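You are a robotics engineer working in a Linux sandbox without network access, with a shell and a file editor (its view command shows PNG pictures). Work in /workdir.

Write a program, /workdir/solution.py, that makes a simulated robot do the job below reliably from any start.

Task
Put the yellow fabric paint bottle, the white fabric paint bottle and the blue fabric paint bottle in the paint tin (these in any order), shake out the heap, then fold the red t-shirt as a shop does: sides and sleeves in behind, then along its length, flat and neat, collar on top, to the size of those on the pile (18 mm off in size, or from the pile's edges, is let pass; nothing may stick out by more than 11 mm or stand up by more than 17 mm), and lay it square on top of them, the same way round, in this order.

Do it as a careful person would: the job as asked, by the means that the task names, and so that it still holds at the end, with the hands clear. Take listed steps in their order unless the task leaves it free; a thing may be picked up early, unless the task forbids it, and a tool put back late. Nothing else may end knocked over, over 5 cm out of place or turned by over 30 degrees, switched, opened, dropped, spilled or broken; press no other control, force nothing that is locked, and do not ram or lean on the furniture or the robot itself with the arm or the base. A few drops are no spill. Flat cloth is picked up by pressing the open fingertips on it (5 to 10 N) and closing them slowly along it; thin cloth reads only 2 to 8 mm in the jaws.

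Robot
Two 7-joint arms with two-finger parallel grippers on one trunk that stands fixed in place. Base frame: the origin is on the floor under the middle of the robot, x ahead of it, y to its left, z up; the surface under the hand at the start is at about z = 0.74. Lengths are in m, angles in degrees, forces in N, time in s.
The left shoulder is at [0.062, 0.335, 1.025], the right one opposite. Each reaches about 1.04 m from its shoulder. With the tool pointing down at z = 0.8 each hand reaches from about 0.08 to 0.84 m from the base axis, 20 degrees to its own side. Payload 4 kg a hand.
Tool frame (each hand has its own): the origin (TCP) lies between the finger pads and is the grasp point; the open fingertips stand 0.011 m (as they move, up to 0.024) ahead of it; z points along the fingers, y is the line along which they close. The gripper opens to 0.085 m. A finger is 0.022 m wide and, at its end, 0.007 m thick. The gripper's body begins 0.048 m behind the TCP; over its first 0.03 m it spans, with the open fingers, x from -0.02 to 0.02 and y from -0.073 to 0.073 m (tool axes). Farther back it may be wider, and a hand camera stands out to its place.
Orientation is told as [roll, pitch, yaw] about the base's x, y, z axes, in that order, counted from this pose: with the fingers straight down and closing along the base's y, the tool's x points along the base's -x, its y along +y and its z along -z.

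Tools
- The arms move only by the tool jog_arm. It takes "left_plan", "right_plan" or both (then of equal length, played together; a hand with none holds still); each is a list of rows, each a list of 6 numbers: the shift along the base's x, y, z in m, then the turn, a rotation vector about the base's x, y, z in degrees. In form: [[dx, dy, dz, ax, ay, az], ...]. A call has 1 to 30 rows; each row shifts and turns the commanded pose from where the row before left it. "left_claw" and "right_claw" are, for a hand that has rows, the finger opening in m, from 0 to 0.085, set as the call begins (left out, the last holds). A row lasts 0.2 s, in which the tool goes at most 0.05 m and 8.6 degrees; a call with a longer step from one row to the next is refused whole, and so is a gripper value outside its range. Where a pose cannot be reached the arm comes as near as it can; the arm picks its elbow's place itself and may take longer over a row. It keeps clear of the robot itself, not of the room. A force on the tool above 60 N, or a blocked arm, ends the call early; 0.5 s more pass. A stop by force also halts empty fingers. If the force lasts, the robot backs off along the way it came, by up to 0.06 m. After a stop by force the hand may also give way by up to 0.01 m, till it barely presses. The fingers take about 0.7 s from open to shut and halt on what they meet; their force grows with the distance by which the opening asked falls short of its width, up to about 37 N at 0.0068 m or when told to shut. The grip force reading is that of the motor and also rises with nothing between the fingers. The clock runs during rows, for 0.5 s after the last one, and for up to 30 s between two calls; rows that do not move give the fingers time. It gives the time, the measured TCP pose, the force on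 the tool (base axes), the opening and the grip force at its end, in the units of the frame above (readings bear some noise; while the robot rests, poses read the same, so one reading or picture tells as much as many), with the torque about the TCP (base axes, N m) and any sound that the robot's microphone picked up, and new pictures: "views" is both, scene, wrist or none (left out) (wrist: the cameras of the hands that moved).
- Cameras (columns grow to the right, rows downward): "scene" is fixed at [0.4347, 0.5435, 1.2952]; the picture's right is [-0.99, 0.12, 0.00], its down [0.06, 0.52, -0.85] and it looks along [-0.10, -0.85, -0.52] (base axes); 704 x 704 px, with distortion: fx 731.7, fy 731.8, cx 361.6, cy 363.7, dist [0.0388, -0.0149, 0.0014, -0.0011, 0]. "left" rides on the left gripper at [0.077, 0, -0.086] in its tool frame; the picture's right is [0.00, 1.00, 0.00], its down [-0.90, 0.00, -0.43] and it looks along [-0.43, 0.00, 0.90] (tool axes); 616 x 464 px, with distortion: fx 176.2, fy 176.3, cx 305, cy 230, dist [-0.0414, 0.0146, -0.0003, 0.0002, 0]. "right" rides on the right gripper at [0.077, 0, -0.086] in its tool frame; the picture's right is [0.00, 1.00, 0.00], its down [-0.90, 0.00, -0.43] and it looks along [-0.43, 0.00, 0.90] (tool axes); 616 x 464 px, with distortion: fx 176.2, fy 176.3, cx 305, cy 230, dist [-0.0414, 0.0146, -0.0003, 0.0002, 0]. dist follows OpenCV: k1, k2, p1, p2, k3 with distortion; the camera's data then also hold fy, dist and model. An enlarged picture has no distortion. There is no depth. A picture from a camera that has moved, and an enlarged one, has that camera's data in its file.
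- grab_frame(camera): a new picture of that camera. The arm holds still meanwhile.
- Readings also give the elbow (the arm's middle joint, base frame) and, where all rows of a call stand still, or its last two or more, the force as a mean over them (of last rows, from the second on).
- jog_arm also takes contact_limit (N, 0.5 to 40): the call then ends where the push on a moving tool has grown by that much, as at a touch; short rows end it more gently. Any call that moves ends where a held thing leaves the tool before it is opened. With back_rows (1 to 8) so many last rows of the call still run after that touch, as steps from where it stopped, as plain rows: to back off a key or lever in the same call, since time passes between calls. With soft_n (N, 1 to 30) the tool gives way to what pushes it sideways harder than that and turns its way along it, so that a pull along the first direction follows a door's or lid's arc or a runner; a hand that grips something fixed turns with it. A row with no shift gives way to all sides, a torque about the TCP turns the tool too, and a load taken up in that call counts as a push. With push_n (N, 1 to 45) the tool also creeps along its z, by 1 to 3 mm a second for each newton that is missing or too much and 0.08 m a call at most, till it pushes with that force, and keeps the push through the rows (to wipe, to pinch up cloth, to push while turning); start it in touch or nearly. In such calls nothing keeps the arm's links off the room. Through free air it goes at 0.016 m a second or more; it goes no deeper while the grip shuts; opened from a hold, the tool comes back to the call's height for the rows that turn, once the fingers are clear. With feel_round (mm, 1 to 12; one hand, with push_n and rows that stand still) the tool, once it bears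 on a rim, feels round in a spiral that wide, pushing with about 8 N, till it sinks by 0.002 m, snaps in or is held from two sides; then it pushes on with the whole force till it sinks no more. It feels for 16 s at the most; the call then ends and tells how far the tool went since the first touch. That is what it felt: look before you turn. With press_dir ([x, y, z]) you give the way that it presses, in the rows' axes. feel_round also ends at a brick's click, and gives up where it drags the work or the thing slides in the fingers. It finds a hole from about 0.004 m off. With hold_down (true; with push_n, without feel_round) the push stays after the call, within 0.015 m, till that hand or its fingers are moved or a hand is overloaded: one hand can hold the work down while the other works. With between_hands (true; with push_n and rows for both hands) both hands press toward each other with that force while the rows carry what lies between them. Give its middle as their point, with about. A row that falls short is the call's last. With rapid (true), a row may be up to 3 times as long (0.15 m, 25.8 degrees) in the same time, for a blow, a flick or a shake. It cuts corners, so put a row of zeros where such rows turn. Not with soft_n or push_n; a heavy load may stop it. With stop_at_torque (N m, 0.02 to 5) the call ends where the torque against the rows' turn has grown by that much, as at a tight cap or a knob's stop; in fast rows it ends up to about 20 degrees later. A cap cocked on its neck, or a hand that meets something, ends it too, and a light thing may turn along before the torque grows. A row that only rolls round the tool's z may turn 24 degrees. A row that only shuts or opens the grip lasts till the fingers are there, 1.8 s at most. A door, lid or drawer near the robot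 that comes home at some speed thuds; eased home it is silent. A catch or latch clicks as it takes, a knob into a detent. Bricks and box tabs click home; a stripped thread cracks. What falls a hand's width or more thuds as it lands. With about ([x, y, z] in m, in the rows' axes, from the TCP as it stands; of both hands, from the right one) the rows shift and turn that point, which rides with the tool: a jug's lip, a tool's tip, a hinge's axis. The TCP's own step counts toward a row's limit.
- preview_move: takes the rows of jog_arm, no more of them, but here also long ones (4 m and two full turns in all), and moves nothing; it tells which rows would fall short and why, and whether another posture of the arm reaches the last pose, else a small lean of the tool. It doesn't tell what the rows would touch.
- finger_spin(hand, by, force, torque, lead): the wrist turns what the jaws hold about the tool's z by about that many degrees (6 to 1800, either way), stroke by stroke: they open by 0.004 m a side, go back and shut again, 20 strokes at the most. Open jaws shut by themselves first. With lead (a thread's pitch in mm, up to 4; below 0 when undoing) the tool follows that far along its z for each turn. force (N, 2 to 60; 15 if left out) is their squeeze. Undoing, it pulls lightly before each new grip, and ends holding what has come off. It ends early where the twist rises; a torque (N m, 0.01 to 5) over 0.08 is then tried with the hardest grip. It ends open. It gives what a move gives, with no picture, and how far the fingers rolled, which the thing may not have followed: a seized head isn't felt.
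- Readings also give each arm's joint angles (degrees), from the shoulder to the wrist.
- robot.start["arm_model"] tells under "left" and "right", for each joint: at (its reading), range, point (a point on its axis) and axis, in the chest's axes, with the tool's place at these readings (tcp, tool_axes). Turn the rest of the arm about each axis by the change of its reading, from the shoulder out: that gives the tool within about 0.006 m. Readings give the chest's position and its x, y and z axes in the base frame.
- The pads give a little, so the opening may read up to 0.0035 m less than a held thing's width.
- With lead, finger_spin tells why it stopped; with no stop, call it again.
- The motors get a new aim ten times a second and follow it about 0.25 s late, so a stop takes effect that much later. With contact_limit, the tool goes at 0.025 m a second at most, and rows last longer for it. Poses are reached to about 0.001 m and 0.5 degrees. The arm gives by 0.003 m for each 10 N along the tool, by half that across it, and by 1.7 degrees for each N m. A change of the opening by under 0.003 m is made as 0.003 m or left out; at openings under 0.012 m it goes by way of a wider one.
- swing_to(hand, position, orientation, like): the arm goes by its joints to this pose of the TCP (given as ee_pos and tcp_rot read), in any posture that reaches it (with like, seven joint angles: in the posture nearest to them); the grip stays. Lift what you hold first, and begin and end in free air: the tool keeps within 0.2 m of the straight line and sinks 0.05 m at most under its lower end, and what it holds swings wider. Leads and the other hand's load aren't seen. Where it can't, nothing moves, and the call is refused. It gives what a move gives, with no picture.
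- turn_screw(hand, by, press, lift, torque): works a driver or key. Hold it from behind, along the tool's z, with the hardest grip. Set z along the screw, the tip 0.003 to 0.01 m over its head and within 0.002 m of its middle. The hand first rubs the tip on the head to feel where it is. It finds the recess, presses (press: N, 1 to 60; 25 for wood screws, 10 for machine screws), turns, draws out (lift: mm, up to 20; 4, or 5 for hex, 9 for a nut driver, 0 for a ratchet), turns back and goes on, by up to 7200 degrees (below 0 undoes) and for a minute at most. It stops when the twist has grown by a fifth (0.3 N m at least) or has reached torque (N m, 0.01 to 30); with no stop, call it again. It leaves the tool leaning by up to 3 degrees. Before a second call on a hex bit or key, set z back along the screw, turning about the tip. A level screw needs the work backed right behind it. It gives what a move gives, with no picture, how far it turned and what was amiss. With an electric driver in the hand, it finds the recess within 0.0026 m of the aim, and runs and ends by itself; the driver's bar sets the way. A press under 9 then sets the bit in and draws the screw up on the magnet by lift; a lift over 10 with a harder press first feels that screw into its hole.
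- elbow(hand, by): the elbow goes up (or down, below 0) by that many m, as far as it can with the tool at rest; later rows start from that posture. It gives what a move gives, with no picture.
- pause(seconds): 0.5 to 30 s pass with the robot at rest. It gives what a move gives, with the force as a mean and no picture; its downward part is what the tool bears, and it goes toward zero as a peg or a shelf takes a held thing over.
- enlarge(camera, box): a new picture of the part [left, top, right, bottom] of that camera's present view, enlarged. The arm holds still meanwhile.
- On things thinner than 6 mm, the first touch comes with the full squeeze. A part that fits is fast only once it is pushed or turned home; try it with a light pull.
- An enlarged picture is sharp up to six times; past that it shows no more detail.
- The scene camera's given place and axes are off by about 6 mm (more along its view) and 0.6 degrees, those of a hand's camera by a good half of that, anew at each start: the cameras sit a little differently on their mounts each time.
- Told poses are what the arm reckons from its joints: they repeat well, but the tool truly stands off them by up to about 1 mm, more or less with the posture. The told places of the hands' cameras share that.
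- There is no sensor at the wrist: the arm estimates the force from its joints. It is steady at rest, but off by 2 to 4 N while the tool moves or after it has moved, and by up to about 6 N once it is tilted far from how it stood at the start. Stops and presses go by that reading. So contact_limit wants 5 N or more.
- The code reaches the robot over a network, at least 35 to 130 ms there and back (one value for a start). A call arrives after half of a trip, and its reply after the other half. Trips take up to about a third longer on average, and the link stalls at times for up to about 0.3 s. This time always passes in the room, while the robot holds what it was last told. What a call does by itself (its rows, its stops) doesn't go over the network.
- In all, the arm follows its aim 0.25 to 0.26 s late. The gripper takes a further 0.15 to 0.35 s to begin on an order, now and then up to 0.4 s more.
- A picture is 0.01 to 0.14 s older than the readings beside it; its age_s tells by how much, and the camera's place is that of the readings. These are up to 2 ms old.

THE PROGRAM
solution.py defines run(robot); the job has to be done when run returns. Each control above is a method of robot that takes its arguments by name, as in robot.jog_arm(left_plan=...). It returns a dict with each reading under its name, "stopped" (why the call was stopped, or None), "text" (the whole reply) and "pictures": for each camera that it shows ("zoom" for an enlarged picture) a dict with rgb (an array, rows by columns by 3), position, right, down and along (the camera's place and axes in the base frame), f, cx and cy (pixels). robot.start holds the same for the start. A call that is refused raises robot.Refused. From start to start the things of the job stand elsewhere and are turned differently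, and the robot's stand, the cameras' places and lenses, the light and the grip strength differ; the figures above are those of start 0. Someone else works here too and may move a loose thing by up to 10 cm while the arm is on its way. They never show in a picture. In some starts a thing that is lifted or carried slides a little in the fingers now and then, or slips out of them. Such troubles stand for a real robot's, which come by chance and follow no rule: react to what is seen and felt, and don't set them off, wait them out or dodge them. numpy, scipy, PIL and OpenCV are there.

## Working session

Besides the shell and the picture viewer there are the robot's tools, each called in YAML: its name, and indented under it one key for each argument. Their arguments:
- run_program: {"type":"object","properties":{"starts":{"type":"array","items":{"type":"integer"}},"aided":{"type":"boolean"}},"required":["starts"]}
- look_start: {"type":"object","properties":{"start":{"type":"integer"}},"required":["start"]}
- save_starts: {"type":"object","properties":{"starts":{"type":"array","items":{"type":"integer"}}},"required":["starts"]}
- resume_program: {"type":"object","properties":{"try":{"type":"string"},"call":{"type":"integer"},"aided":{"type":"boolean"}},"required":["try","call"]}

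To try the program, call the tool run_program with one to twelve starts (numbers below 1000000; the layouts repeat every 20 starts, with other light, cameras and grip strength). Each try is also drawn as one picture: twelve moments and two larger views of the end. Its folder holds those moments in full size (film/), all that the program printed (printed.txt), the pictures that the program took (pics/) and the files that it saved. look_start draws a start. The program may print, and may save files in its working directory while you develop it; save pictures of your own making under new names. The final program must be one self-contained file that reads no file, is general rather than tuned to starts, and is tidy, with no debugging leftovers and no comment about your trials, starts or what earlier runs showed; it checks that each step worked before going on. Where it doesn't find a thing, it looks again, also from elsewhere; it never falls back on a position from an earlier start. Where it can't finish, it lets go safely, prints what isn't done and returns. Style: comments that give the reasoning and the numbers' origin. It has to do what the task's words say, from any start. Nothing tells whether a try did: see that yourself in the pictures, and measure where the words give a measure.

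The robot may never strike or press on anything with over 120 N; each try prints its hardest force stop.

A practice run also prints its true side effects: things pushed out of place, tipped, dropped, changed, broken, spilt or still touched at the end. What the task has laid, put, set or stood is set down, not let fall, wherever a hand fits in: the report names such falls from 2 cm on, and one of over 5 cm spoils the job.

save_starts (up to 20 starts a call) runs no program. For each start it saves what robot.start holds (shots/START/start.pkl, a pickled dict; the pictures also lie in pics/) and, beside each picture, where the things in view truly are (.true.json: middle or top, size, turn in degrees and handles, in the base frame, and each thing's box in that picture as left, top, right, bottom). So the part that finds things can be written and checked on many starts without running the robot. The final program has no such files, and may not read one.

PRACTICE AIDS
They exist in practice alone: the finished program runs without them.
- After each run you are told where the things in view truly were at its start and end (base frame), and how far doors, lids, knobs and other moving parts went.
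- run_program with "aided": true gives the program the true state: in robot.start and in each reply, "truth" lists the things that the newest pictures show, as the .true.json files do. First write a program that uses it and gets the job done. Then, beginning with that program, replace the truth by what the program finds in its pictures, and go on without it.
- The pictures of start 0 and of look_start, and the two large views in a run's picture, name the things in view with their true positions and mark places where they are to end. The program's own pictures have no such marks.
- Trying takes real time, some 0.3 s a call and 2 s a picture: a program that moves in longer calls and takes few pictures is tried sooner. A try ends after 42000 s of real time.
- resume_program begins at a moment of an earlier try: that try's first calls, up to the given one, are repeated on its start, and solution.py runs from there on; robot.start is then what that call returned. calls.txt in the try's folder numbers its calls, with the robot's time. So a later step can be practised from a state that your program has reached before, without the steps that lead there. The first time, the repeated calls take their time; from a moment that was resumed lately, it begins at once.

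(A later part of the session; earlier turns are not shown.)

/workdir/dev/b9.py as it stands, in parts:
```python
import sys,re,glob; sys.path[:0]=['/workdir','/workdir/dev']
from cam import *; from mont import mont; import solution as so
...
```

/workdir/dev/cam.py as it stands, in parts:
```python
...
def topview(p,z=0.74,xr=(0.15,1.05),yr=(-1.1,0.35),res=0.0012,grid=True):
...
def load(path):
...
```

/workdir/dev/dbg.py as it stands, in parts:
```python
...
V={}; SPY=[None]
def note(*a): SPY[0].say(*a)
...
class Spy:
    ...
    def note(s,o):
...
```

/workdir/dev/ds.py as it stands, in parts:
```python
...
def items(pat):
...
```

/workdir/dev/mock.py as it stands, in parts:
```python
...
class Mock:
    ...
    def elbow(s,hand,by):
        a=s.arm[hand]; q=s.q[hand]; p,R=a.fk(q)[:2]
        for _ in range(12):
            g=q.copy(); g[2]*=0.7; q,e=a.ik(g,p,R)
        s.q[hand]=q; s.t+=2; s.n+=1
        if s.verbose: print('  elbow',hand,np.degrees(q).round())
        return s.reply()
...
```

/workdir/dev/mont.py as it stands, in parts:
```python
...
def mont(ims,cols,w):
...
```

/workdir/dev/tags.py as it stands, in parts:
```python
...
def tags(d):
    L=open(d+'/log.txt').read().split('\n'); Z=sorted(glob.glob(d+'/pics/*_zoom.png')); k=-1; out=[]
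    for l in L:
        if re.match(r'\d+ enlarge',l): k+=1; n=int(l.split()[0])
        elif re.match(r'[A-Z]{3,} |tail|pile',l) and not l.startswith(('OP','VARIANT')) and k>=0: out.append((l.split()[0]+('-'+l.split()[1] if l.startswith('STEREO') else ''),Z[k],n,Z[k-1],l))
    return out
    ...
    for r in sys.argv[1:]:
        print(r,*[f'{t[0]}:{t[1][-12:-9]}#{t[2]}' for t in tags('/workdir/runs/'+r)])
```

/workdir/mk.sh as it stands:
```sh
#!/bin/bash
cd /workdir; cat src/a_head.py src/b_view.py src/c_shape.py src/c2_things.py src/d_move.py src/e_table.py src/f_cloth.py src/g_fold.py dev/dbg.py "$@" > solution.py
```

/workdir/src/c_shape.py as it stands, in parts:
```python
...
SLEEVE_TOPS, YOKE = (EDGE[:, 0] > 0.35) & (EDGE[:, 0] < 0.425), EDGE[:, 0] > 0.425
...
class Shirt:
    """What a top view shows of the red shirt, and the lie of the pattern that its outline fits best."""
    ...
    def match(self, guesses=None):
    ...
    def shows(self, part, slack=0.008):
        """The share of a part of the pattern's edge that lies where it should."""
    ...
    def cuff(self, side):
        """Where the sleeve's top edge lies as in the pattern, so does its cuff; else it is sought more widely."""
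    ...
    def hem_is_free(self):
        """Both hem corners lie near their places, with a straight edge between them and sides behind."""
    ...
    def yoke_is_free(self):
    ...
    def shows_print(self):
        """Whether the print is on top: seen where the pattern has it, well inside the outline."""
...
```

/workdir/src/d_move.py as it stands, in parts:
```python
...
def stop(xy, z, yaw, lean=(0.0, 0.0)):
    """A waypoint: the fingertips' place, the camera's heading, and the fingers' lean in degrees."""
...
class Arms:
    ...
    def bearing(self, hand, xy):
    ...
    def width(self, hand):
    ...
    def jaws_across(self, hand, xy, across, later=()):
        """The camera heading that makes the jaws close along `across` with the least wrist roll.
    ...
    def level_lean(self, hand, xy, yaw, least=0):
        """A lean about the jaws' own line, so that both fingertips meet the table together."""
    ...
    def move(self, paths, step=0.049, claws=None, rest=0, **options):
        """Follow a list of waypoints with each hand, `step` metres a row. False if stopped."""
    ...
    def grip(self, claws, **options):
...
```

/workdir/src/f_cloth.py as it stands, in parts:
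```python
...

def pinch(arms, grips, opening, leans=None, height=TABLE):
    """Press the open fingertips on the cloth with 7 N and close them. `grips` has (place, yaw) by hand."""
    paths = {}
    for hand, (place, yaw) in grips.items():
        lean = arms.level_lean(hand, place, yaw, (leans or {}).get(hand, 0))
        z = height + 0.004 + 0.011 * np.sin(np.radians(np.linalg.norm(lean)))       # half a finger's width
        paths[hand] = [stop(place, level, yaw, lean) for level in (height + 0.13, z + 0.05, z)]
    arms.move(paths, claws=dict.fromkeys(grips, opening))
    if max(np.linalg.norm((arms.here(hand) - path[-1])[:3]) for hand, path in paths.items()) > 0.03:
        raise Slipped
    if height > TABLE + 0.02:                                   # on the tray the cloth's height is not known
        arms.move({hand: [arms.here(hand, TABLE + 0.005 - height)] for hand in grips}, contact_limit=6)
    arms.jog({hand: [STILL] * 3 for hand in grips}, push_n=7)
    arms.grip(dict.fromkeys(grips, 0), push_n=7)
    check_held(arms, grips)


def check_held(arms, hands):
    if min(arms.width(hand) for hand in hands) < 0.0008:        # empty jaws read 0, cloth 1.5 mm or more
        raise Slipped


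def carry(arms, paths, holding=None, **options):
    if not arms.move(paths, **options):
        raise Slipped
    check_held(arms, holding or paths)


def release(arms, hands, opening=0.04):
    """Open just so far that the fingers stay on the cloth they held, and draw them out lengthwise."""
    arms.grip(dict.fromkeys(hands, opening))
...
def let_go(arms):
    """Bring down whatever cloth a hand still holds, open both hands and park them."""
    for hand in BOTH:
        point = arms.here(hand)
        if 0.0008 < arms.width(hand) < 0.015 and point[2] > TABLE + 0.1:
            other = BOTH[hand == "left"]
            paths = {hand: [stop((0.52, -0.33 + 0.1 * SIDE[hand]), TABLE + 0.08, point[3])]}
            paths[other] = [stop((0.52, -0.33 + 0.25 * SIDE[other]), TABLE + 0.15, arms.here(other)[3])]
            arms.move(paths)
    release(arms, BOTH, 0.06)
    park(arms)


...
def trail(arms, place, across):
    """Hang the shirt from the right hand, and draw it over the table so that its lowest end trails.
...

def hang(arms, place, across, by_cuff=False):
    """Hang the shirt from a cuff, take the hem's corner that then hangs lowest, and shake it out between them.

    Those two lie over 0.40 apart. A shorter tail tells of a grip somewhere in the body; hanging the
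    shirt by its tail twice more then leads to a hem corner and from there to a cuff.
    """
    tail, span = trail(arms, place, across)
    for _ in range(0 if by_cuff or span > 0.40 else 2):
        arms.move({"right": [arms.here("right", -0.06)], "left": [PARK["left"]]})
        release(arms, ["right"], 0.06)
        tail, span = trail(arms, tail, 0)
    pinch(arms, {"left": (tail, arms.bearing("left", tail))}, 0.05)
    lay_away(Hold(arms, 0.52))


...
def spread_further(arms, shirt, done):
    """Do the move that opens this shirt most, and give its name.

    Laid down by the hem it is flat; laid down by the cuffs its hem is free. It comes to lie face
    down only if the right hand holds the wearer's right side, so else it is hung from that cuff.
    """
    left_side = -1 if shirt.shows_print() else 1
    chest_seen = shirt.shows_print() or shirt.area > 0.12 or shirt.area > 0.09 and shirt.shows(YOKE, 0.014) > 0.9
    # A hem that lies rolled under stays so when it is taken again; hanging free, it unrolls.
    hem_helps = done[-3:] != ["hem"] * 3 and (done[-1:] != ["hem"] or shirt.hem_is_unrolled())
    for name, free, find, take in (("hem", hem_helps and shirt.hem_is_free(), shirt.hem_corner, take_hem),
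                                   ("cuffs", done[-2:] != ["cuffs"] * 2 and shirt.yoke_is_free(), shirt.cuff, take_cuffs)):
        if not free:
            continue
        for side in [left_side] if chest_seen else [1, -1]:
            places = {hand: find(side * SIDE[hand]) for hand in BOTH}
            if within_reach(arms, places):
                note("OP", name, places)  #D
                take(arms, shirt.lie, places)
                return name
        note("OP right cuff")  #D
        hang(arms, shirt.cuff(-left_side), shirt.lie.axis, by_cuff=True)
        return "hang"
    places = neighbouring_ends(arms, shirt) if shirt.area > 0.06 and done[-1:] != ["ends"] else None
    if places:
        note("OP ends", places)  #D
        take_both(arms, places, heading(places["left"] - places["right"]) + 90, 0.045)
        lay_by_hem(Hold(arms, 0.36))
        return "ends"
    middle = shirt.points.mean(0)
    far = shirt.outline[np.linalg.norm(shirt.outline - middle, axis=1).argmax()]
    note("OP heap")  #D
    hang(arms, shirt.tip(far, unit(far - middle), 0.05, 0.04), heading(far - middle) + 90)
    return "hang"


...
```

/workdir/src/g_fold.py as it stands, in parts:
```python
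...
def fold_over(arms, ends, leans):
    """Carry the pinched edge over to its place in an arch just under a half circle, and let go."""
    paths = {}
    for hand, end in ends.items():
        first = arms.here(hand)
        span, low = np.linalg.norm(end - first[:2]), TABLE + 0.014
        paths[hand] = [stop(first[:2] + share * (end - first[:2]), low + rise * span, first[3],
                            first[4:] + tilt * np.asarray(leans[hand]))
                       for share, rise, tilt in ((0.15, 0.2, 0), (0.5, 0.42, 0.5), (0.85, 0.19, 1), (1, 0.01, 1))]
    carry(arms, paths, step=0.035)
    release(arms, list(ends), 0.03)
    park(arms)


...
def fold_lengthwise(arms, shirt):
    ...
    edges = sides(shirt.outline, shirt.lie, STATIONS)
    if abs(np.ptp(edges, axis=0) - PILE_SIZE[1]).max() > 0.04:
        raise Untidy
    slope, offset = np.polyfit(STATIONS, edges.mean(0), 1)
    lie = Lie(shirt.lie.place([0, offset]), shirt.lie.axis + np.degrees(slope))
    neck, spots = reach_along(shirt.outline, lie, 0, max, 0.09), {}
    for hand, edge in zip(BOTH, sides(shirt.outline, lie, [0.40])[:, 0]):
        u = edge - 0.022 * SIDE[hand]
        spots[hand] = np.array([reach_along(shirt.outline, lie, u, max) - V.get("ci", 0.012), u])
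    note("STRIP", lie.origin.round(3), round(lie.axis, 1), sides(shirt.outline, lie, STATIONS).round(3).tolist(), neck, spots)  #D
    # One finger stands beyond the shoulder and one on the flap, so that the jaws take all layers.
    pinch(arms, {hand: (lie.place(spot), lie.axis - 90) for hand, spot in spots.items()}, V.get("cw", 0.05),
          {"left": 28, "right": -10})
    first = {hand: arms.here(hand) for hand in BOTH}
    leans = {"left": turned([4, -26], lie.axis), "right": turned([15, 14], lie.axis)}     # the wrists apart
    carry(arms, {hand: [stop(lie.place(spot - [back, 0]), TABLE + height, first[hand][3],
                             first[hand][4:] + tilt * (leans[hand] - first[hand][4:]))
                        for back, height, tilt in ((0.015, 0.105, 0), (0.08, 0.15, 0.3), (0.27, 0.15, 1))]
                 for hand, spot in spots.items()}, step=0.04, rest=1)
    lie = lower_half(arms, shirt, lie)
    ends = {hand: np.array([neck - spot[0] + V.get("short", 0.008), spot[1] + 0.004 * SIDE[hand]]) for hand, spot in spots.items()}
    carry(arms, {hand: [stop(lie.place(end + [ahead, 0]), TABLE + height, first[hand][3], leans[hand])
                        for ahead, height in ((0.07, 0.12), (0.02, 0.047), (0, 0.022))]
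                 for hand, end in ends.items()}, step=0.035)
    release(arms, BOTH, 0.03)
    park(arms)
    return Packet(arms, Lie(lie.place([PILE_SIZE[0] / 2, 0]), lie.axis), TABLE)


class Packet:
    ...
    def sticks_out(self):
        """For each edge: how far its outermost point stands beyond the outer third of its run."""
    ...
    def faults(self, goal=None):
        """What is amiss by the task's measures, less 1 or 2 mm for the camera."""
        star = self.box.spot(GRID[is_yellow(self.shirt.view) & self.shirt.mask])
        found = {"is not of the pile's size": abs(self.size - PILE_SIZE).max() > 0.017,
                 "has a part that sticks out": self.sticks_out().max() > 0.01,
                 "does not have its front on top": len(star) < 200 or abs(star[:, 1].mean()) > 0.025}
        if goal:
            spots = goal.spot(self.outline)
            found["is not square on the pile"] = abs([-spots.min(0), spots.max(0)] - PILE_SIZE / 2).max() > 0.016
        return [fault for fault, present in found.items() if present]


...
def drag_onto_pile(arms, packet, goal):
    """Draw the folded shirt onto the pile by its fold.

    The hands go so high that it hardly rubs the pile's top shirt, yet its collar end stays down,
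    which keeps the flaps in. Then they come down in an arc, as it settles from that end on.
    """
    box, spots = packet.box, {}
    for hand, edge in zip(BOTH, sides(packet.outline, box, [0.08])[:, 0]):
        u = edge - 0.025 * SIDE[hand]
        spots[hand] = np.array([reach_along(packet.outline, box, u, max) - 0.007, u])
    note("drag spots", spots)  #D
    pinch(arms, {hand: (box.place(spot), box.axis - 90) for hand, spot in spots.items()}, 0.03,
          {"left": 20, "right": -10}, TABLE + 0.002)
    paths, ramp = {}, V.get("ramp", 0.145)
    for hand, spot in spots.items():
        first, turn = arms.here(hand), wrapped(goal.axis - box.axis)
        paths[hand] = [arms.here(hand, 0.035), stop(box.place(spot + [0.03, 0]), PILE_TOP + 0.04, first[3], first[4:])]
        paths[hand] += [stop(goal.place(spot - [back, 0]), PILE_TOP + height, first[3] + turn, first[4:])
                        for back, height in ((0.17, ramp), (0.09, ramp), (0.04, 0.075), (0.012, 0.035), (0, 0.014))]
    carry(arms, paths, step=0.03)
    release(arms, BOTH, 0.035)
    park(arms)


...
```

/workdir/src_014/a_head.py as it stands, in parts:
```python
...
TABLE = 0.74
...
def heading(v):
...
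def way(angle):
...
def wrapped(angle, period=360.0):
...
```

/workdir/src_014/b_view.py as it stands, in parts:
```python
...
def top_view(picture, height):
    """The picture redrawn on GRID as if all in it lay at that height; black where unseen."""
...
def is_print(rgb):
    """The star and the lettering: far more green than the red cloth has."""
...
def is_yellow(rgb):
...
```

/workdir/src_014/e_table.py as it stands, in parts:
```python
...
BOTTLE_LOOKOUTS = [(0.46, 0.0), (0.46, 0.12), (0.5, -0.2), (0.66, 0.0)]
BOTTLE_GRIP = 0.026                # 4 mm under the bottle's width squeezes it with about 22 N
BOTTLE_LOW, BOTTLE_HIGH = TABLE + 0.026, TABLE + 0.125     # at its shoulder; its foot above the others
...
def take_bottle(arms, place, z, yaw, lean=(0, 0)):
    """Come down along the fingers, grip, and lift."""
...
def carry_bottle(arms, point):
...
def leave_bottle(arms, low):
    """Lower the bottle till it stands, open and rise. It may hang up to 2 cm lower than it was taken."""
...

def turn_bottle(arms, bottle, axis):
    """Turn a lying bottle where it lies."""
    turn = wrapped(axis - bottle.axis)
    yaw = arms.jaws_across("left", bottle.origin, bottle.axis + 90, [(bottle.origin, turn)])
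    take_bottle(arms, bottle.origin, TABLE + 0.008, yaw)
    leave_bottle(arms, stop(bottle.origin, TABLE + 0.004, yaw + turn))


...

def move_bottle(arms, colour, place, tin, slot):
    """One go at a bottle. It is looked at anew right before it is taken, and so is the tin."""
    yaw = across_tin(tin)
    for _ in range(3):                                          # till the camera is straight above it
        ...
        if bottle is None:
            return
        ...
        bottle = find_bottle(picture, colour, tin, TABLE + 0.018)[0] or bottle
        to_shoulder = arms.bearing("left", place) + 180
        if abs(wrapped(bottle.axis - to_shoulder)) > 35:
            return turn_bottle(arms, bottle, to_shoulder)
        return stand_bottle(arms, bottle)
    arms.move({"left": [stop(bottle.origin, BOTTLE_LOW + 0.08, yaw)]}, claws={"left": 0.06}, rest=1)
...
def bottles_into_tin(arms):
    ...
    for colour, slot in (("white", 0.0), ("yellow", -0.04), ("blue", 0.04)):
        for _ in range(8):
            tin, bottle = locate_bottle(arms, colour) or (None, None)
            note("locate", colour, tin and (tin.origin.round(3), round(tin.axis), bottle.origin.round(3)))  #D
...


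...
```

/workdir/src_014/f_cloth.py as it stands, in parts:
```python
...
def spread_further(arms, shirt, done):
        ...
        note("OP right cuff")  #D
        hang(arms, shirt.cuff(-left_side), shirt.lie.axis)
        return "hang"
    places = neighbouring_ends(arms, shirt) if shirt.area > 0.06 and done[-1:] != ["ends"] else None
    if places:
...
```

```bash
cd /workdir; cat dev/tags.py; cat > dev/s4.py <<'E'
import sys,re; sys.path[:0]=['/workdir','/workdir/dev']
from cam import *; from tags import tags; import solution as so, glob
from mont import mont
ims=[]
for d in sorted(glob.glob('/workdir/runs/01[2-5]_*')):
    L=open(d+'/log.txt').read().split('\n')
    seq=[l for l in L if l.startswith(('STATE','OP '))]
    st=[i for i,l in enumerate(seq) if l.startswith('STATE')]
    T=[t for t in tags(d) if t[0]=='STATE']
    for k,(i,t) in enumerate(zip(st,T)):
        if 'HEM' in seq[i] and 'YOKE' not in seq[i]:
            p=load(t[1]); s=so.Shirt(so.top_view(p,0.745)).match()
            y=(so.is_yellow(s.view)&s.mask).sum(); pr=(so.is_print(s.view)&(s.field<-0.006)).sum()
            nxt=seq[i+2][:60] if i+2<len(seq) else ''
            print(d[-11:],k,seq[i-1][:10],'%.3f'%s.area,'UP' in seq[i],'yellow',y,'print',pr,'->',seq[i+1][:13] if i+1<len(seq) else '',re.sub(r'\[.*?\]','',nxt))
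            im=topview(p,0.745,(0.22,0.82),(-0.7,-0.1),0.6/260); cv2.putText(im,f'{d[-11:]} {k} y{y}',(5,20),0,0.5,(0,255,255),2); ims.append(im)
cv2.imwrite('/workdir/v/a.jpg',mont(ims,7,260),[1,88])
E
python3 dev/s4.py
```

```text
"""tags.py run : picture file for each tagged log line"""
import sys,glob,re
def tags(d):
    L=open(d+'/log.txt').read().split('\n'); Z=sorted(glob.glob(d+'/pics/*_zoom.png')); k=-1; out=[]
    for l in L:
        if re.match(r'\d+ enlarge',l): k+=1; n=int(l.split()[0])
        elif re.match(r'[A-Z]{3,} |tail|pile',l) and not l.startswith(('OP','VARIANT')) and k>=0: out.append((l.split()[0]+('-'+l.split()[1] if l.startswith('STEREO') else ''),Z[k],n,Z[k-1],l))
    return out
if __name__=='__main__':
    for r in sys.argv[1:]:
        print(r,*[f'{t[0]}:{t[1][-12:-9]}#{t[2]}' for t in tags('/workdir/runs/'+r)])
013_start21 4 OP cuffs { 0.132 False yellow 0 print 0 -> OP hem {'left STATE 0.104  10.6     0.00 0.74 0.00 [[0.0, 0
013_start21 6 OP ends {' 0.124 False yellow 0 print 0 -> OP right cuff STATE 0.116  -140.0  YOKE UP  0.14 0.47 0.96 
013_start22 2 OP cuffs { 0.126 True yellow 0 print 489 -> OP right cuff STATE 0.118  -136.0  YOKE UP  0.00 0.36 1.00 
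013_start22 4 OP cuffs { 0.131 False yellow 0 print 0 -> OP hem {'left STATE 0.161  13.7 HEM YOKE  FLAT 0.98 1.00 1.
013_start26 4 OP ends {' 0.134 True yellow 631 print 1709 -> OP hem {'left STATE 0.164  23.7 HEM YOKE   0.45 0.92 1.00 [
013_start26 8 OP cuffs { 0.137 False yellow 0 print 0 -> OP hem {'left STATE 0.172  15.8 HEM YOKE  FLAT 0.93 1.00 1.
013_start28 4 OP cuffs { 0.133 False yellow 0 print 0 -> OP hem {'left STATE 0.104  9.3     0.00 0.75 0.00 [[0.0, 0.
013_start31 2 OP cuffs { 0.142 False yellow 0 print 0 -> OP hem {'left STATE 0.167  14.2 HEM YOKE  FLAT 1.00 1.00 1.
013_start47 2 OP cuffs { 0.129 False yellow 0 print 0 -> OP hem {'left STATE 0.164  16.0 HEM YOKE  FLAT 0.98 0.99 1.
014_start42 5 OP ends {' 0.144 False yellow 0 print 0 -> OP right cuff STATE 0.123  -140.0  YOKE UP  0.17 0.46 1.00 
014_start42 7 OP cuffs { 0.131 False yellow 0 print 0 ->  
014_start49 2 OP cuffs { 0.133 False yellow 0 print 0 -> OP hem {'left STATE 0.173  16.0 HEM YOKE   0.71 1.00 1.00 [
014_start53 2 OP cuffs { 0.131 False yellow 0 print 0 -> OP hem {'left STATE 0.166  15.6 HEM YOKE  FLAT 1.00 1.00 1.
014_start56 2 OP cuffs { 0.133 False yellow 0 print 0 -> OP hem {'left STATE 0.173  15.2 HEM YOKE   0.21 1.00 1.00 [
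014_start56 10 OP cuffs { 0.149 False yellow 0 print 0 ->  
015_start60 2 OP cuffs { 0.123 False yellow 0 print 0 -> OP hem {'left STATE 0.166  14.9 HEM YOKE UP  0.97 1.00 1.00
015_start60 5 OP cuffs { 0.118 False yellow 0 print 0 -> OP hem {'left STATE 0.158  13.1 HEM YOKE  FLAT 0.98 0.99 1.
015_start62 1 OP heap 0.114 False yellow 0 print 3 -> OP hem {'left STATE 0.165  14.2 HEM YOKE UP  0.97 1.00 1.00
015_start62 4 OP cuffs { 0.111 False yellow 0 print 0 -> OP hem {'left STATE 0.153  16.7 HEM YOKE   0.91 0.50 1.00 [
015_start62 10 OP cuffs { 0.107 True yellow 0 print 571 -> OP right cuff STATE 0.116  -139.3  YOKE UP  0.00 0.12 1.00 
015_start62 12 OP cuffs { 0.128 False yellow 0 print 13 ->  
015_start64 1 OP heap 0.122 False yellow 0 print 0 -> OP hem {'left STATE 0.166  15.2 HEM YOKE UP  0.97 1.00 1.00
015_start64 6 OP cuffs { 0.129 False yellow 0 print 0 -> OP hem {'left STATE 0.167  16.8 HEM YOKE  FLAT 0.98 1.00 1.
015_start67 6 OP cuffs { 0.129 False yellow 0 print 0 -> OP hem {'left STATE 0.172  18.8 HEM YOKE  FLAT 0.43 1.00 1.
015_start71 4 OP cuffs { 0.132 False yellow 0 print 0 -> OP hem {'left STATE 0.170  16.0 HEM YOKE  FLAT 1.00 1.00 1.
015_start75 2 OP cuffs { 0.122 False yellow 0 print 0 -> OP hem {'left STATE 0.174  13.9 HEM YOKE UP  0.10 1.00 1.00 [
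015_start75 5 OP cuffs { 0.132 False yellow 0 print 0 -> OP hem {'left STATE 0.173  16.0 HEM YOKE  FLAT 0.48 1.00 1.
```

View /workdir/v/a.jpg

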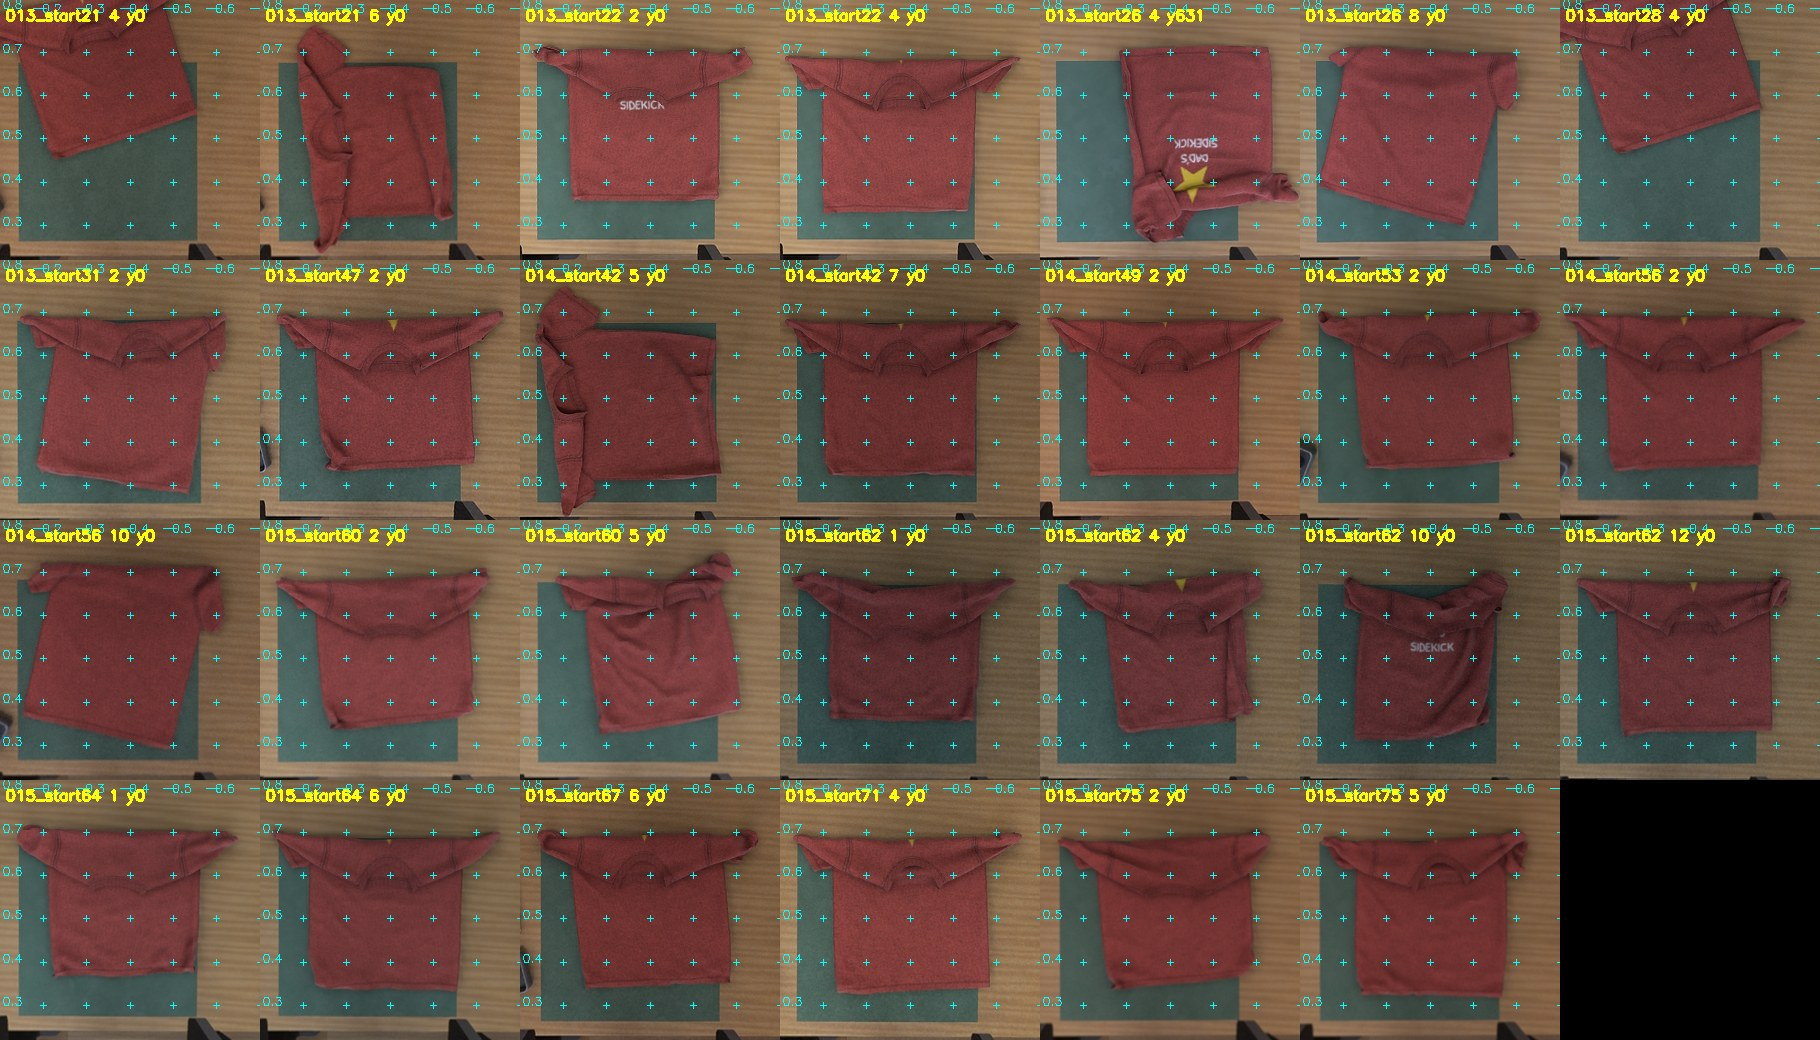

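```bash
cd /workdir; grep -HE '^(PACKET|LAID|STRIP|HEM )' runs/015_*/log.txt runs/013_*/log.txt runs/014_*/log.txt| sed 's/runs.//;s/.log.txt//' | cut -c1-260; grep -E 'real=' runs/015_start60/log.txt | tail -1 | cut -c1-100;  grep -E 'real=' runs/015_start64/log.txt | tail -1 | cut -c1-100; cat dev/x5.py; python3 - <<'E'
import json,glob
f=sorted(glob.glob('/workdir/shots/0/*.true.json')+glob.glob('/workdir/shots/0/pics/*.true.json'))
for t in json.load(open(f[1])) if f else []:
    print(t)
E
```

```text
015_start60:STRIP [ 0.275 -0.376] 11.4 [[0.087, 0.091, 0.094, 0.098, 0.1, 0.101, 0.099, 0.097, 0.099, 0.1, 0.101, 0.102, 0.102], [-0.091, -0.089, -0.094, -0.097, -0.094, -0.096, -0.099, -0.102, -0.102, -0.101, -0.1, -0.102, -0.102]] 0.47670393992420695 {'left'
015_start60:HEM [0.021 0.023 0.025 0.022 0.019 0.018 0.016 0.014] -0.0051 [[0.102, 0.102, 0.102], [-0.097, -0.096, -0.096]]
015_start60:PACKET [ 0.403 -0.359] 11.9 [0.231 0.219] [0.004 0.006 0.001 0.002] []
015_start60:PACKET [ 0.403 -0.359] 12.0 [0.231 0.219] [0.003 0.006 0.001 0.003] []
015_start60:PACKET [ 0.701 -0.28 ] 9.6 [0.238 0.214] [0.002 0.001 0.001 0.001] []
015_start60:LAID [-0.002  0.01 ] -3.8 [-0.123 -0.102] [0.118 0.12 ] []
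015_start62:STRIP [ 0.284 -0.39 ] 17.3 [[0.095, 0.101, 0.105, 0.107, 0.106, 0.106, 0.105, 0.104, 0.103, 0.102, 0.102, 0.102, 0.1], [-0.101, -0.101, -0.103, -0.103, -0.105, -0.106, -0.105, -0.104, -0.103, -0.102, -0.102, -0.102, -0.101]] 0.4728397042710637 {'le
015_start62:STRIP [ 0.29  -0.389] 17.1 [[0.097, 0.102, 0.105, 0.107, 0.108, 0.108, 0.107, 0.106, 0.104, 0.103, 0.103, 0.102, 0.1], [-0.102, -0.103, -0.104, -0.105, -0.106, -0.107, -0.107, -0.106, -0.104, -0.102, -0.102, -0.102, -0.1]] 0.47562865885453326 {'lef
015_start62:STRIP [ 0.299 -0.386] 16.9 [[0.097, 0.101, 0.105, 0.107, 0.108, 0.108, 0.108, 0.106, 0.104, 0.103, 0.103, 0.102, 0.099], [-0.102, -0.102, -0.103, -0.105, -0.107, -0.107, -0.107, -0.107, -0.104, -0.102, -0.102, -0.102, -0.101]] 0.47519727011311785 {
015_start64:STRIP [ 0.275 -0.371] 16.5 [[0.095, 0.098, 0.099, 0.101, 0.102, 0.103, 0.104, 0.104, 0.103, 0.103, 0.103, 0.102, 0.102], [-0.103, -0.102, -0.098, -0.1, -0.099, -0.099, -0.098, -0.099, -0.1, -0.102, -0.106, -0.106, -0.108]] 0.4718474157511418 {'left
015_start64:HEM [0.012 0.012 0.012 0.012 0.01  0.008 0.008 0.006] 0.0006 [[0.109, 0.112, 0.115], [-0.102, -0.101, -0.101]]
015_start64:PACKET [ 0.389 -0.334] 16.0 [0.241 0.211] [0.001 0.001 0.008 0.004] []
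015_start64:PACKET [ 0.39  -0.334] 16.1 [0.239 0.212] [0.001 0.    0.006 0.004] []
015_start64:PACKET [ 0.687 -0.25 ] 17.2 [0.238 0.218] [0.001 0.003 0.007 0.001] []
015_start64:LAID [-0.004 -0.   ] 1.0 [-0.12 -0.11] [0.115 0.107] []
015_start67:STRIP [ 0.29  -0.376] 19.9 [[0.102, 0.102, 0.102, 0.103, 0.104, 0.104, 0.104, 0.103, 0.103, 0.103, 0.103, 0.103, 0.106], [-0.098, -0.101, -0.103, -0.105, -0.106, -0.106, -0.106, -0.105, -0.103, -0.104, -0.103, -0.102, -0.103]] 0.47465258971511154 {
015_start67:HEM [-0.009 -0.002  0.     0.001  0.002  0.004  0.006  0.005] 0.0031 [[0.118, 0.113, 0.114], [-0.092, -0.098, -0.1]]
015_start67:PACKET [ 0.396 -0.336] 17.7 [0.24  0.217] [0.    0.003 0.005 0.001] []
015_start67:PACKET [ 0.395 -0.335] 17.7 [0.241 0.217] [0.001 0.003 0.006 0.001] []
015_start67:PACKET [ 0.692 -0.233] 18.3 [0.251 0.227] [0.003 0.005 0.005 0.003] []
015_start67:LAID [-0.003  0.003] -0.7 [-0.129 -0.109] [0.121 0.116] []
015_start71:STRIP [ 0.28  -0.377] 16.1 [[0.094, 0.098, 0.098, 0.099, 0.101, 0.101, 0.102, 0.102, 0.1, 0.1, 0.1, 0.099, 0.098], [-0.108, -0.101, -0.094, -0.093, -0.095, -0.096, -0.097, -0.098, -0.099, -0.101, -0.102, -0.103, -0.105]] 0.47310273169849293 {'left'
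015_start71:STRIP [ 0.287 -0.384] 16.9 [[0.106, 0.108, 0.109, 0.108, 0.108, 0.108, 0.107, 0.106, 0.103, 0.101, 0.099, 0.098, 0.094], [-0.125, -0.117, -0.106, -0.098, -0.098, -0.099, -0.099, -0.099, -0.099, -0.1, -0.102, -0.105, -0.105]] 0.47150434719599754 {'l
015_start71:STRIP [ 0.293 -0.39 ] 17.6 [[0.113, 0.114, 0.114, 0.113, 0.111, 0.11, 0.109, 0.107, 0.105, 0.101, 0.098, 0.097, 0.094], [-0.136, -0.125, -0.111, -0.099, -0.1, -0.101, -0.1, -0.101, -0.1, -0.101, -0.102, -0.105, -0.104]] 0.47648006027413925 {'left':
015_start71:HEM [0.006 0.007 0.007 0.007 0.007 0.006 0.005 0.005] -0.0063 [[0.121, 0.123, 0.122], [-0.14, -0.133, -0.118]]
015_start71:PACKET [ 0.409 -0.361] 24.6 [0.248 0.257] [0.004 0.018 0.006 0.005] ["is not of the pile's size", 'has a part that sticks out']
015_start71:PACKET [ 0.409 -0.361] 24.7 [0.249 0.257] [0.004 0.018 0.006 0.006] ["is not of the pile's size", 'has a part that sticks out']
015_start71:PACKET [ 0.701 -0.23 ] 26.2 [0.253 0.24 ] [0.002 0.013 0.003 0.005] ["is not of the pile's size", 'has a part that sticks out']
015_start71:LAID [-0.001 -0.003] 1.3 [-0.124 -0.124] [0.124 0.115] ["is not of the pile's size", 'has a part that sticks out', 'is not square on the pile']
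015_start75:STRIP [ 0.288 -0.36 ] 13.7 [[0.098, 0.1, 0.102, 0.102, 0.102, 0.1, 0.101, 0.101, 0.102, 0.103, 0.103, 0.104, 0.102], [-0.101, -0.097, -0.101, -0.099, -0.1, -0.101, -0.101, -0.101, -0.102, -0.102, -0.103, -0.104, -0.102]] 0.4724191773798383 {'left':
015_start75:STRIP [ 0.292 -0.371] 14.9 [[0.106, 0.108, 0.109, 0.109, 0.108, 0.106, 0.105, 0.105, 0.104, 0.104, 0.103, 0.103, 0.102], [-0.104, -0.107, -0.108, -0.109, -0.109, -0.108, -0.107, -0.105, -0.104, -0.103, -0.103, -0.104, -0.101]] 0.48362660691531656 {
015_start75:STRIP [ 0.297 -0.371] 14.6 [[0.105, 0.108, 0.108, 0.109, 0.108, 0.106, 0.105, 0.105, 0.104, 0.103, 0.104, 0.102, 0.1], [-0.103, -0.106, -0.109, -0.109, -0.109, -0.108, -0.107, -0.105, -0.103, -0.103, -0.103, -0.103, -0.103]] 0.48809412275833025 {'l
013_start22:STRIP [ 0.279 -0.392] 14.3 [[0.108, 0.108, 0.109, 0.109, 0.109, 0.108, 0.108, 0.107, 0.105, 0.104, 0.104, 0.104, 0.104], [-0.107, -0.109, -0.11, -0.109, -0.109, -0.109, -0.106, -0.104, -0.103, -0.102, -0.104, -0.106, -0.106]] 0.47324312102042876 {'
013_start22:HEM [0.014 0.014 0.023 0.026 0.026 0.027 0.024 0.022 0.016] [[0.115, 0.115, 0.116], [-0.102, -0.104, -0.105]]
013_start22:PACKET [ 0.398 -0.362] 13.7 [0.238 0.224]
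013_start22:LAID [-0.01  -0.001] -0.1 [0.232 0.222] [-0.125 -0.111] [0.105 0.109]
013_start26:STRIP [ 0.279 -0.401] 14.8 [[0.098, 0.101, 0.103, 0.104, 0.106, 0.106, 0.106, 0.106, 0.106, 0.106, 0.105, 0.105, 0.104], [-0.099, -0.102, -0.102, -0.104, -0.108, -0.11, -0.11, -0.108, -0.105, -0.104, -0.105, -0.103, -0.101]] 0.47595650731194544 {'l
013_start26:HEM [ 0.041  0.031  0.023  0.014  0.009  0.002  0.002 -0.013 -0.014] [[0.114, 0.113, 0.092], [-0.072, -0.106, -0.11]]
013_start26:PACKET [ 0.378 -0.371] 18.6 [0.25  0.225]
013_start26:LAID [0.002 0.002] -1.0 [0.246 0.227] [-0.12  -0.111] [0.122 0.116]
013_start31:STRIP [ 0.283 -0.41 ] 16.6 [[0.108, 0.108, 0.109, 0.11, 0.11, 0.11, 0.11, 0.109, 0.109, 0.107, 0.106, 0.106, 0.105], [-0.107, -0.108, -0.109, -0.112, -0.113, -0.112, -0.109, -0.107, -0.105, -0.104, -0.106, -0.108, -0.107]] 0.474969052569897 {'left'
013_start31:HEM [0.031 0.036 0.036 0.039 0.041 0.041 0.04  0.039 0.04 ] [[0.123, 0.124, 0.246], [-0.094, -0.098, -0.102]]
013_start31:PACKET [ 0.408 -0.368] 13.5 [0.253 0.228]
013_start31:LAID [-0.01   0.005] -2.0 [0.247 0.23 ] [-0.132 -0.109] [0.11  0.115]
014_start49:STRIP [ 0.288 -0.386] 15.5 [[0.113, 0.115, 0.116, 0.116, 0.115, 0.114, 0.114, 0.112, 0.108, 0.108, 0.107, 0.106, 0.107], [-0.11, -0.115, -0.117, -0.118, -0.117, -0.115, -0.113, -0.111, -0.109, -0.107, -0.105, -0.109, -0.107]] 0.473751957706245 {'le
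014_start49:HEM [0.003 0.004 0.004 0.005 0.006 0.007 0.007 0.007] 0.0025 [[0.124, 0.13, 0.131], [-0.108, -0.111, -0.115]]
014_start49:PACKET [ 0.398 -0.356] 15.0 [0.236 0.234] [0.001 0.001 0.005 0.001] ["is not of the pile's size"]
014_start49:PACKET [ 0.398 -0.356] 15.0 [0.237 0.234] [0.    0.001 0.006 0.001] ["is not of the pile's size"]
014_start49:PACKET [ 0.683 -0.269] 16.3 [0.247 0.239] [0.003 0.001 0.013 0.   ] ["is not of the pile's size", 'has a part that sticks out']
014_start49:LAID [-0.014  0.001] -0.5 [-0.136 -0.117] [0.108 0.12 ] ["is not of the pile's size", 'has a part that sticks out']
014_start53:STRIP [ 0.269 -0.38 ] 15.7 [[0.103, 0.105, 0.107, 0.108, 0.108, 0.109, 0.109, 0.109, 0.11, 0.111, 0.111, 0.113, 0.112], [-0.102, -0.101, -0.106, -0.11, -0.114, -0.114, -0.113, -0.111, -0.11, -0.11, -0.109, -0.111, -0.111]] 0.4786051412213938 {'left
014_start53:HEM [0.003 0.008 0.008 0.01  0.01  0.011 0.009 0.008] 0.0047 [[0.118, 0.118, 0.12], [-0.097, -0.099, -0.101]]
014_start53:PACKET [ 0.38  -0.349] 15.4 [0.244 0.234] [0.001 0.004 0.012 0.002] ["is not of the pile's size", 'has a part that sticks out']
014_start53:PACKET [ 0.38  -0.349] 15.4 [0.245 0.234] [0.001 0.004 0.012 0.002] ["is not of the pile's size", 'has a part that sticks out']
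014_start53:PACKET [ 0.688 -0.26 ] 15.7 [0.234 0.24 ] [0.001 0.003 0.001 0.   ] ["is not of the pile's size"]
014_start53:LAID [0.003 0.005] -0.0 [-0.113 -0.114] [0.119 0.123] ["is not of the pile's size"]
239 jog_a t=460.9 real=7599 {'left_claw': 0.085, 'right_claw': 0.085}  | l [0.5, 0.2, 1.024] F[-0.9,
256 jog_a t=494.6 real=7956 {'left_claw': 0.085, 'right_claw': 0.085}  | l [0.5, 0.2, 1.024] F[0.2, 
import sys,re,glob,ast; sys.path[:0]=['/workdir','/workdir/dev']
from cam import *; from mont import mont; from tags import tags; import solution as so
def aligned(p,lie,z,h=0.15,W=600):
    v,u=np.meshgrid(np.linspace(h,-h,W),np.linspace(h,-h,W),indexing='ij'); P=lie.place(np.stack([v,u],-1))
    uv=project(p,np.dstack([P,np.full(v.shape,z)])).astype(np.float32); im=cv2.remap(np.ascontiguousarray(p['rgb'][:,:,::-1]),uv[...,0],uv[...,1],cv2.INTER_CUBIC)
    im=np.clip(im*(120/np.median(im))**.8,0,255).astype(np.uint8); k=W/2/h
    cv2.rectangle(im,(int(W/2-.1075*k),int(W/2-.122*k)),(int(W/2+.1075*k),int(W/2+.122*k)),(255,255,0),1); return im
if __name__=='__main__':
    ims=[]; W=int(sys.argv[2])
    for r in sys.argv[3:]:
        d='/workdir/runs/'+r; L=open(d+'/log.txt').read(); mt=np.array(re.search(r'mount \[(.*)\]',L)[1].split(),float); T=tags(d); pile=None; done=False; row=[]
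        for t in T:
            p=so.remounted(load(t[1]),mt)
            if t[0]=='pile' and not done: pp=p; pile=so.Tray(None).find(p)[0]
            if t[0]=='PACKET' and not row:
                b=so.squared_box(so.Shirt(so.top_view(p,0.757)).outline,15)[0]; row=[aligned(p,so.Lie(b.origin,b.axis+180),0.757,W=W)]
            if t[0]=='LAID' and not done:
                done=True; row=[aligned(pp,pile,0.782,W=W)]+row+[aligned(p,pile,0.803,W=W)]
        if len(row)==3: cv2.putText(row[0],r,(5,15),0,.5,(0,255,255),1); ims+=row
    cv2.imwrite(sys.argv[1],mont(ims,3 if W>400 else 6,W),[1,88])
time_s
things
```

```bash
cd /workdir; cp -r src src_015; python3 - <<'E'
import re
def sub(f,a,b):
    s=open(f).read(); assert s.count(a)==1,(f,a,s.count(a)); open(f,'w').write(s.replace(a,b))
e='src/e_table.py'
s=open(e).read()
i=s.index('def turn_bottle'); j=s.index('def move_bottle')
s=s[:i]+'''def lay_bottle_ready(arms, bottle, axis):
    """Carry a lying bottle to the clearing, and lay it there with its nozzle that way."""
    turn = wrapped(axis - bottle.axis)
    yaw = arms.jaws_across("left", bottle.origin, bottle.axis + 90, [(CLEARING, turn)])
    take_bottle(arms, bottle.origin, TABLE + 0.008, yaw)
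    carry_bottle(arms, stop(CLEARING, BOTTLE_HIGH, yaw + turn))
    leave_bottle(arms, stop(CLEARING, TABLE + 0.004, yaw + turn))


def stand_bottle(arms, bottle):
    """Take a lying bottle with the fingers leaning 55 degrees to its foot, and tip them back by 90.

    The hand also turns by 110 degrees, since it can lean sideways there but not towards the robot.
    """
    yaw = wrapped(bottle.axis + 180)
    take_bottle(arms, bottle.origin + 0.012 * way(yaw), TABLE + 0.009, yaw, 55 * way(yaw))
    yaw += 110
    carry_bottle(arms, stop(CLEARING, BOTTLE_HIGH, yaw, -35 * way(yaw)))
    leave_bottle(arms, stop(CLEARING, TABLE + 0.003, yaw, -35 * way(yaw)))


'''+s[j:]
open(e,'w').write(s)
sub(e,'''        to_shoulder = arms.bearing("left", place) + 180
        if abs(wrapped(bottle.axis - to_shoulder)) > 35:
            return turn_bottle(arms, bottle, to_shoulder)
''','''        to_shoulder = arms.bearing("left", CLEARING) + 180
        if abs(wrapped(bottle.axis - to_shoulder)) > 25 or np.linalg.norm(bottle.origin - CLEARING) > 0.06:
            return lay_bottle_ready(arms, bottle, to_shoulder)
''')
sub(e,"for _ in range(8):\n            tin, bottle","for _ in range(12):\n            tin, bottle")
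sub(e,"BOTTLE_GRIP = 0.026 ","CLEARING = np.array([0.70, 0.12])  # bare table beyond the board, far enough out for a leaning hand\nBOTTLE_GRIP = 0.026 ")
f='src/f_cloth.py'
sub(f,'''def pinch(arms, grips, opening, leans=None, height=TABLE):
    """Press the open fingertips on the cloth with 7 N and close them. `grips` has (place, yaw) by hand."""
    paths = {}
    for hand, (place, yaw) in grips.items():
        lean = arms.level_lean(hand, place, yaw, (leans or {}).get(hand, 0))
''','''def press_and_close(arms, grips, opening, leans, height):
    """Press the open fingertips on the cloth with 7 N and close them."""
    paths = {}
    for hand, (place, yaw) in grips.items():
        lean = arms.level_lean(hand, place, yaw, leans.get(hand, 0))
''')
sub(f,'''    arms.grip(dict.fromkeys(grips, 0), push_n=7)
    check_held(arms, grips)


def check_held(arms, hands):
    if min(arms.width(hand) for hand in hands) < 0.0008:        # empty jaws read 0, cloth 1.5 mm or more
        raise Slipped
''','''    arms.grip(dict.fromkeys(grips, 0), push_n=7)


def holds_cloth(arms, hand):
    return 0.0008 < arms.width(hand) < 0.03                     # empty jaws read 0, cloth 1.5 mm or more


def pinch(arms, grips, opening, leans=None, height=TABLE):
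    """Take the cloth; `grips` has (place, yaw) by hand. A hand that comes up empty tries again, wider."""
    for wider in (0, 0.02):
        press_and_close(arms, grips, opening + wider, leans or {}, height)
        grips = {hand: grip for hand, grip in grips.items() if not holds_cloth(arms, hand)}
        if not grips:
            return
        note("EMPTY", list(grips))  #D
    raise Slipped
''')
sub(f,'''    if not arms.move(paths, **options):
        raise Slipped
    check_held(arms, holding or paths)
''','''    if not arms.move(paths, **options) or not all(holds_cloth(arms, hand) for hand in holding or paths):
        raise Slipped
''')
sub(f,"if 0.0008 < arms.width(hand) < 0.015 and point[2]","if holds_cloth(arms, hand) and point[2]")
sub(f,'''def hang(arms, place, across, by_cuff=False):
    """Hang the shirt from a cuff, take the hem's corner that then hangs lowest, and shake it out between them.

    Those two lie over 0.40 apart. A shorter tail tells of a grip somewhere in the body; hanging the
    shirt by its tail twice more then leads to a hem corner and from there to a cuff.
    """
    tail, span = trail(arms, place, across)
    for _ in range(0 if by_cuff or span > 0.40 else 2):
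''','''def hang(arms, place, across, blind=False):
    """Hang the shirt from a cuff, take the hem's corner that then hangs lowest, and shake it out between them.

    Those two lie over 0.40 apart. After a blind grip into a heap, a shorter tail tells that the hand holds
    the body; hanging the shirt by its tail twice more then leads to a hem corner and from there to a cuff.
    """
    tail, span = trail(arms, place, across)
    for _ in range(2 if blind and span < 0.40 else 0):
''')
sub(f,'''    left_side = -1 if shirt.shows_print() else 1
    chest_seen = shirt.shows_print() or shirt.area > 0.12 or shirt.area > 0.09 and shirt.shows(YOKE, 0.014) > 0.9
''','''    # Straight from the heap, a yoke that is folded over may hide the print; hung from a cuff, it shows.
    face_up = shirt.shows_print() or done[-1:] == ["heap"] and shirt.hem_is_free() and not shirt.yoke_is_free()
    left_side = -1 if face_up else 1
    chest_seen = face_up or shirt.area > (0.095 if shirt.shows(YOKE, 0.014) > 0.75 else 0.12)
''')
sub(f,'''        hang(arms, shirt.cuff(-left_side), shirt.lie.axis, by_cuff=True)
        return "hang"
''','''        hang(arms, shirt.cuff(-left_side), shirt.lie.axis)
        return "right cuff"
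''')
sub(f,'''heading(far - middle) + 90)
    return "hang"
''','''heading(far - middle) + 90, blind=shirt.area < 0.045)
    return "heap"
''')
g='src/g_fold.py'
sub(g,'V.get("ci", 0.012)','0.014'); sub(g,'V.get("cw", 0.05)','0.052'); sub(g,'V.get("short", 0.008)','0.008')
sub(g,'paths, ramp = {}, V.get("ramp", 0.145)','paths = {}'); sub(g,'(0.17, ramp), (0.09, ramp)','(0.17, 0.145), (0.09, 0.145)')
sub(g,'self.sticks_out().max() > 0.01,','self.sticks_out().max() > 0.011,')
E
grep -hoE 'w0\.0[0-2][0-9]*' runs/015_*/log.txt runs/014_*/log.txt | sort | uniq -c | awk '{printf "%s:%s ",$2,$1}'; grep -n "V\.get" src/*
```

```text
w0.0007:1 w0.0015:2 w0.0016:3 w0.0017:1 w0.0019:5 w0.002:8 w0.0021:12 w0.0022:9 w0.0023:12 w0.0024:13 w0.0025:7 w0.0027:8 w0.0028:31 w0.0029:25 w0.003:9 w0.0031:94 w0.0032:70 w0.0033:18 w0.0035:15 w0.0036:88 w0.0037:44 w0.0039:47 w0.004:58 w0.0041:31 w0.0043:17 w0.0044:84 w0.0045:36 w0.0047:27 w0.0048:74 w0.0049:9 w0.005:3 w0.0051:12 w0.0052:42 w0.0053:19 w0.0054:1 w0.0056:9 w0.0057:6 w0.0058:1 w0.0059:16 w0.006:10 w0.0061:4 w0.0063:8 w0.0064:7 w0.0065:16 w0.0067:1 w0.0068:11 w0.0069:3 w0.007:1 w0.0072:8 w0.0073:1 w0.0076:3 w0.0077:1 w0.008:2 w0.0081:1 w0.0084:1 w0.0101:3 w0.0104:1 w0.0216:3 w0.0218:12 w0.022:34 w0.0221:74 w0.0255:12 w0.0256:10 w0.0258:2 w0.0259:4 w0.026:15 w0.0263:12 w0.0264:2 w0.0265:9 w0.0295:24 w0.0296:64 w0.0297:41 w0.0299:91 src/g_fold.py:276:        if V.get("lenient") and packet: spare = 0  #D
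src/g_fold.py:282:        if V.get("takeoff"): faults, spare = ["test"], 1  #D
src/g_fold.py:288:        if V.get("lenient"): break  #D
```

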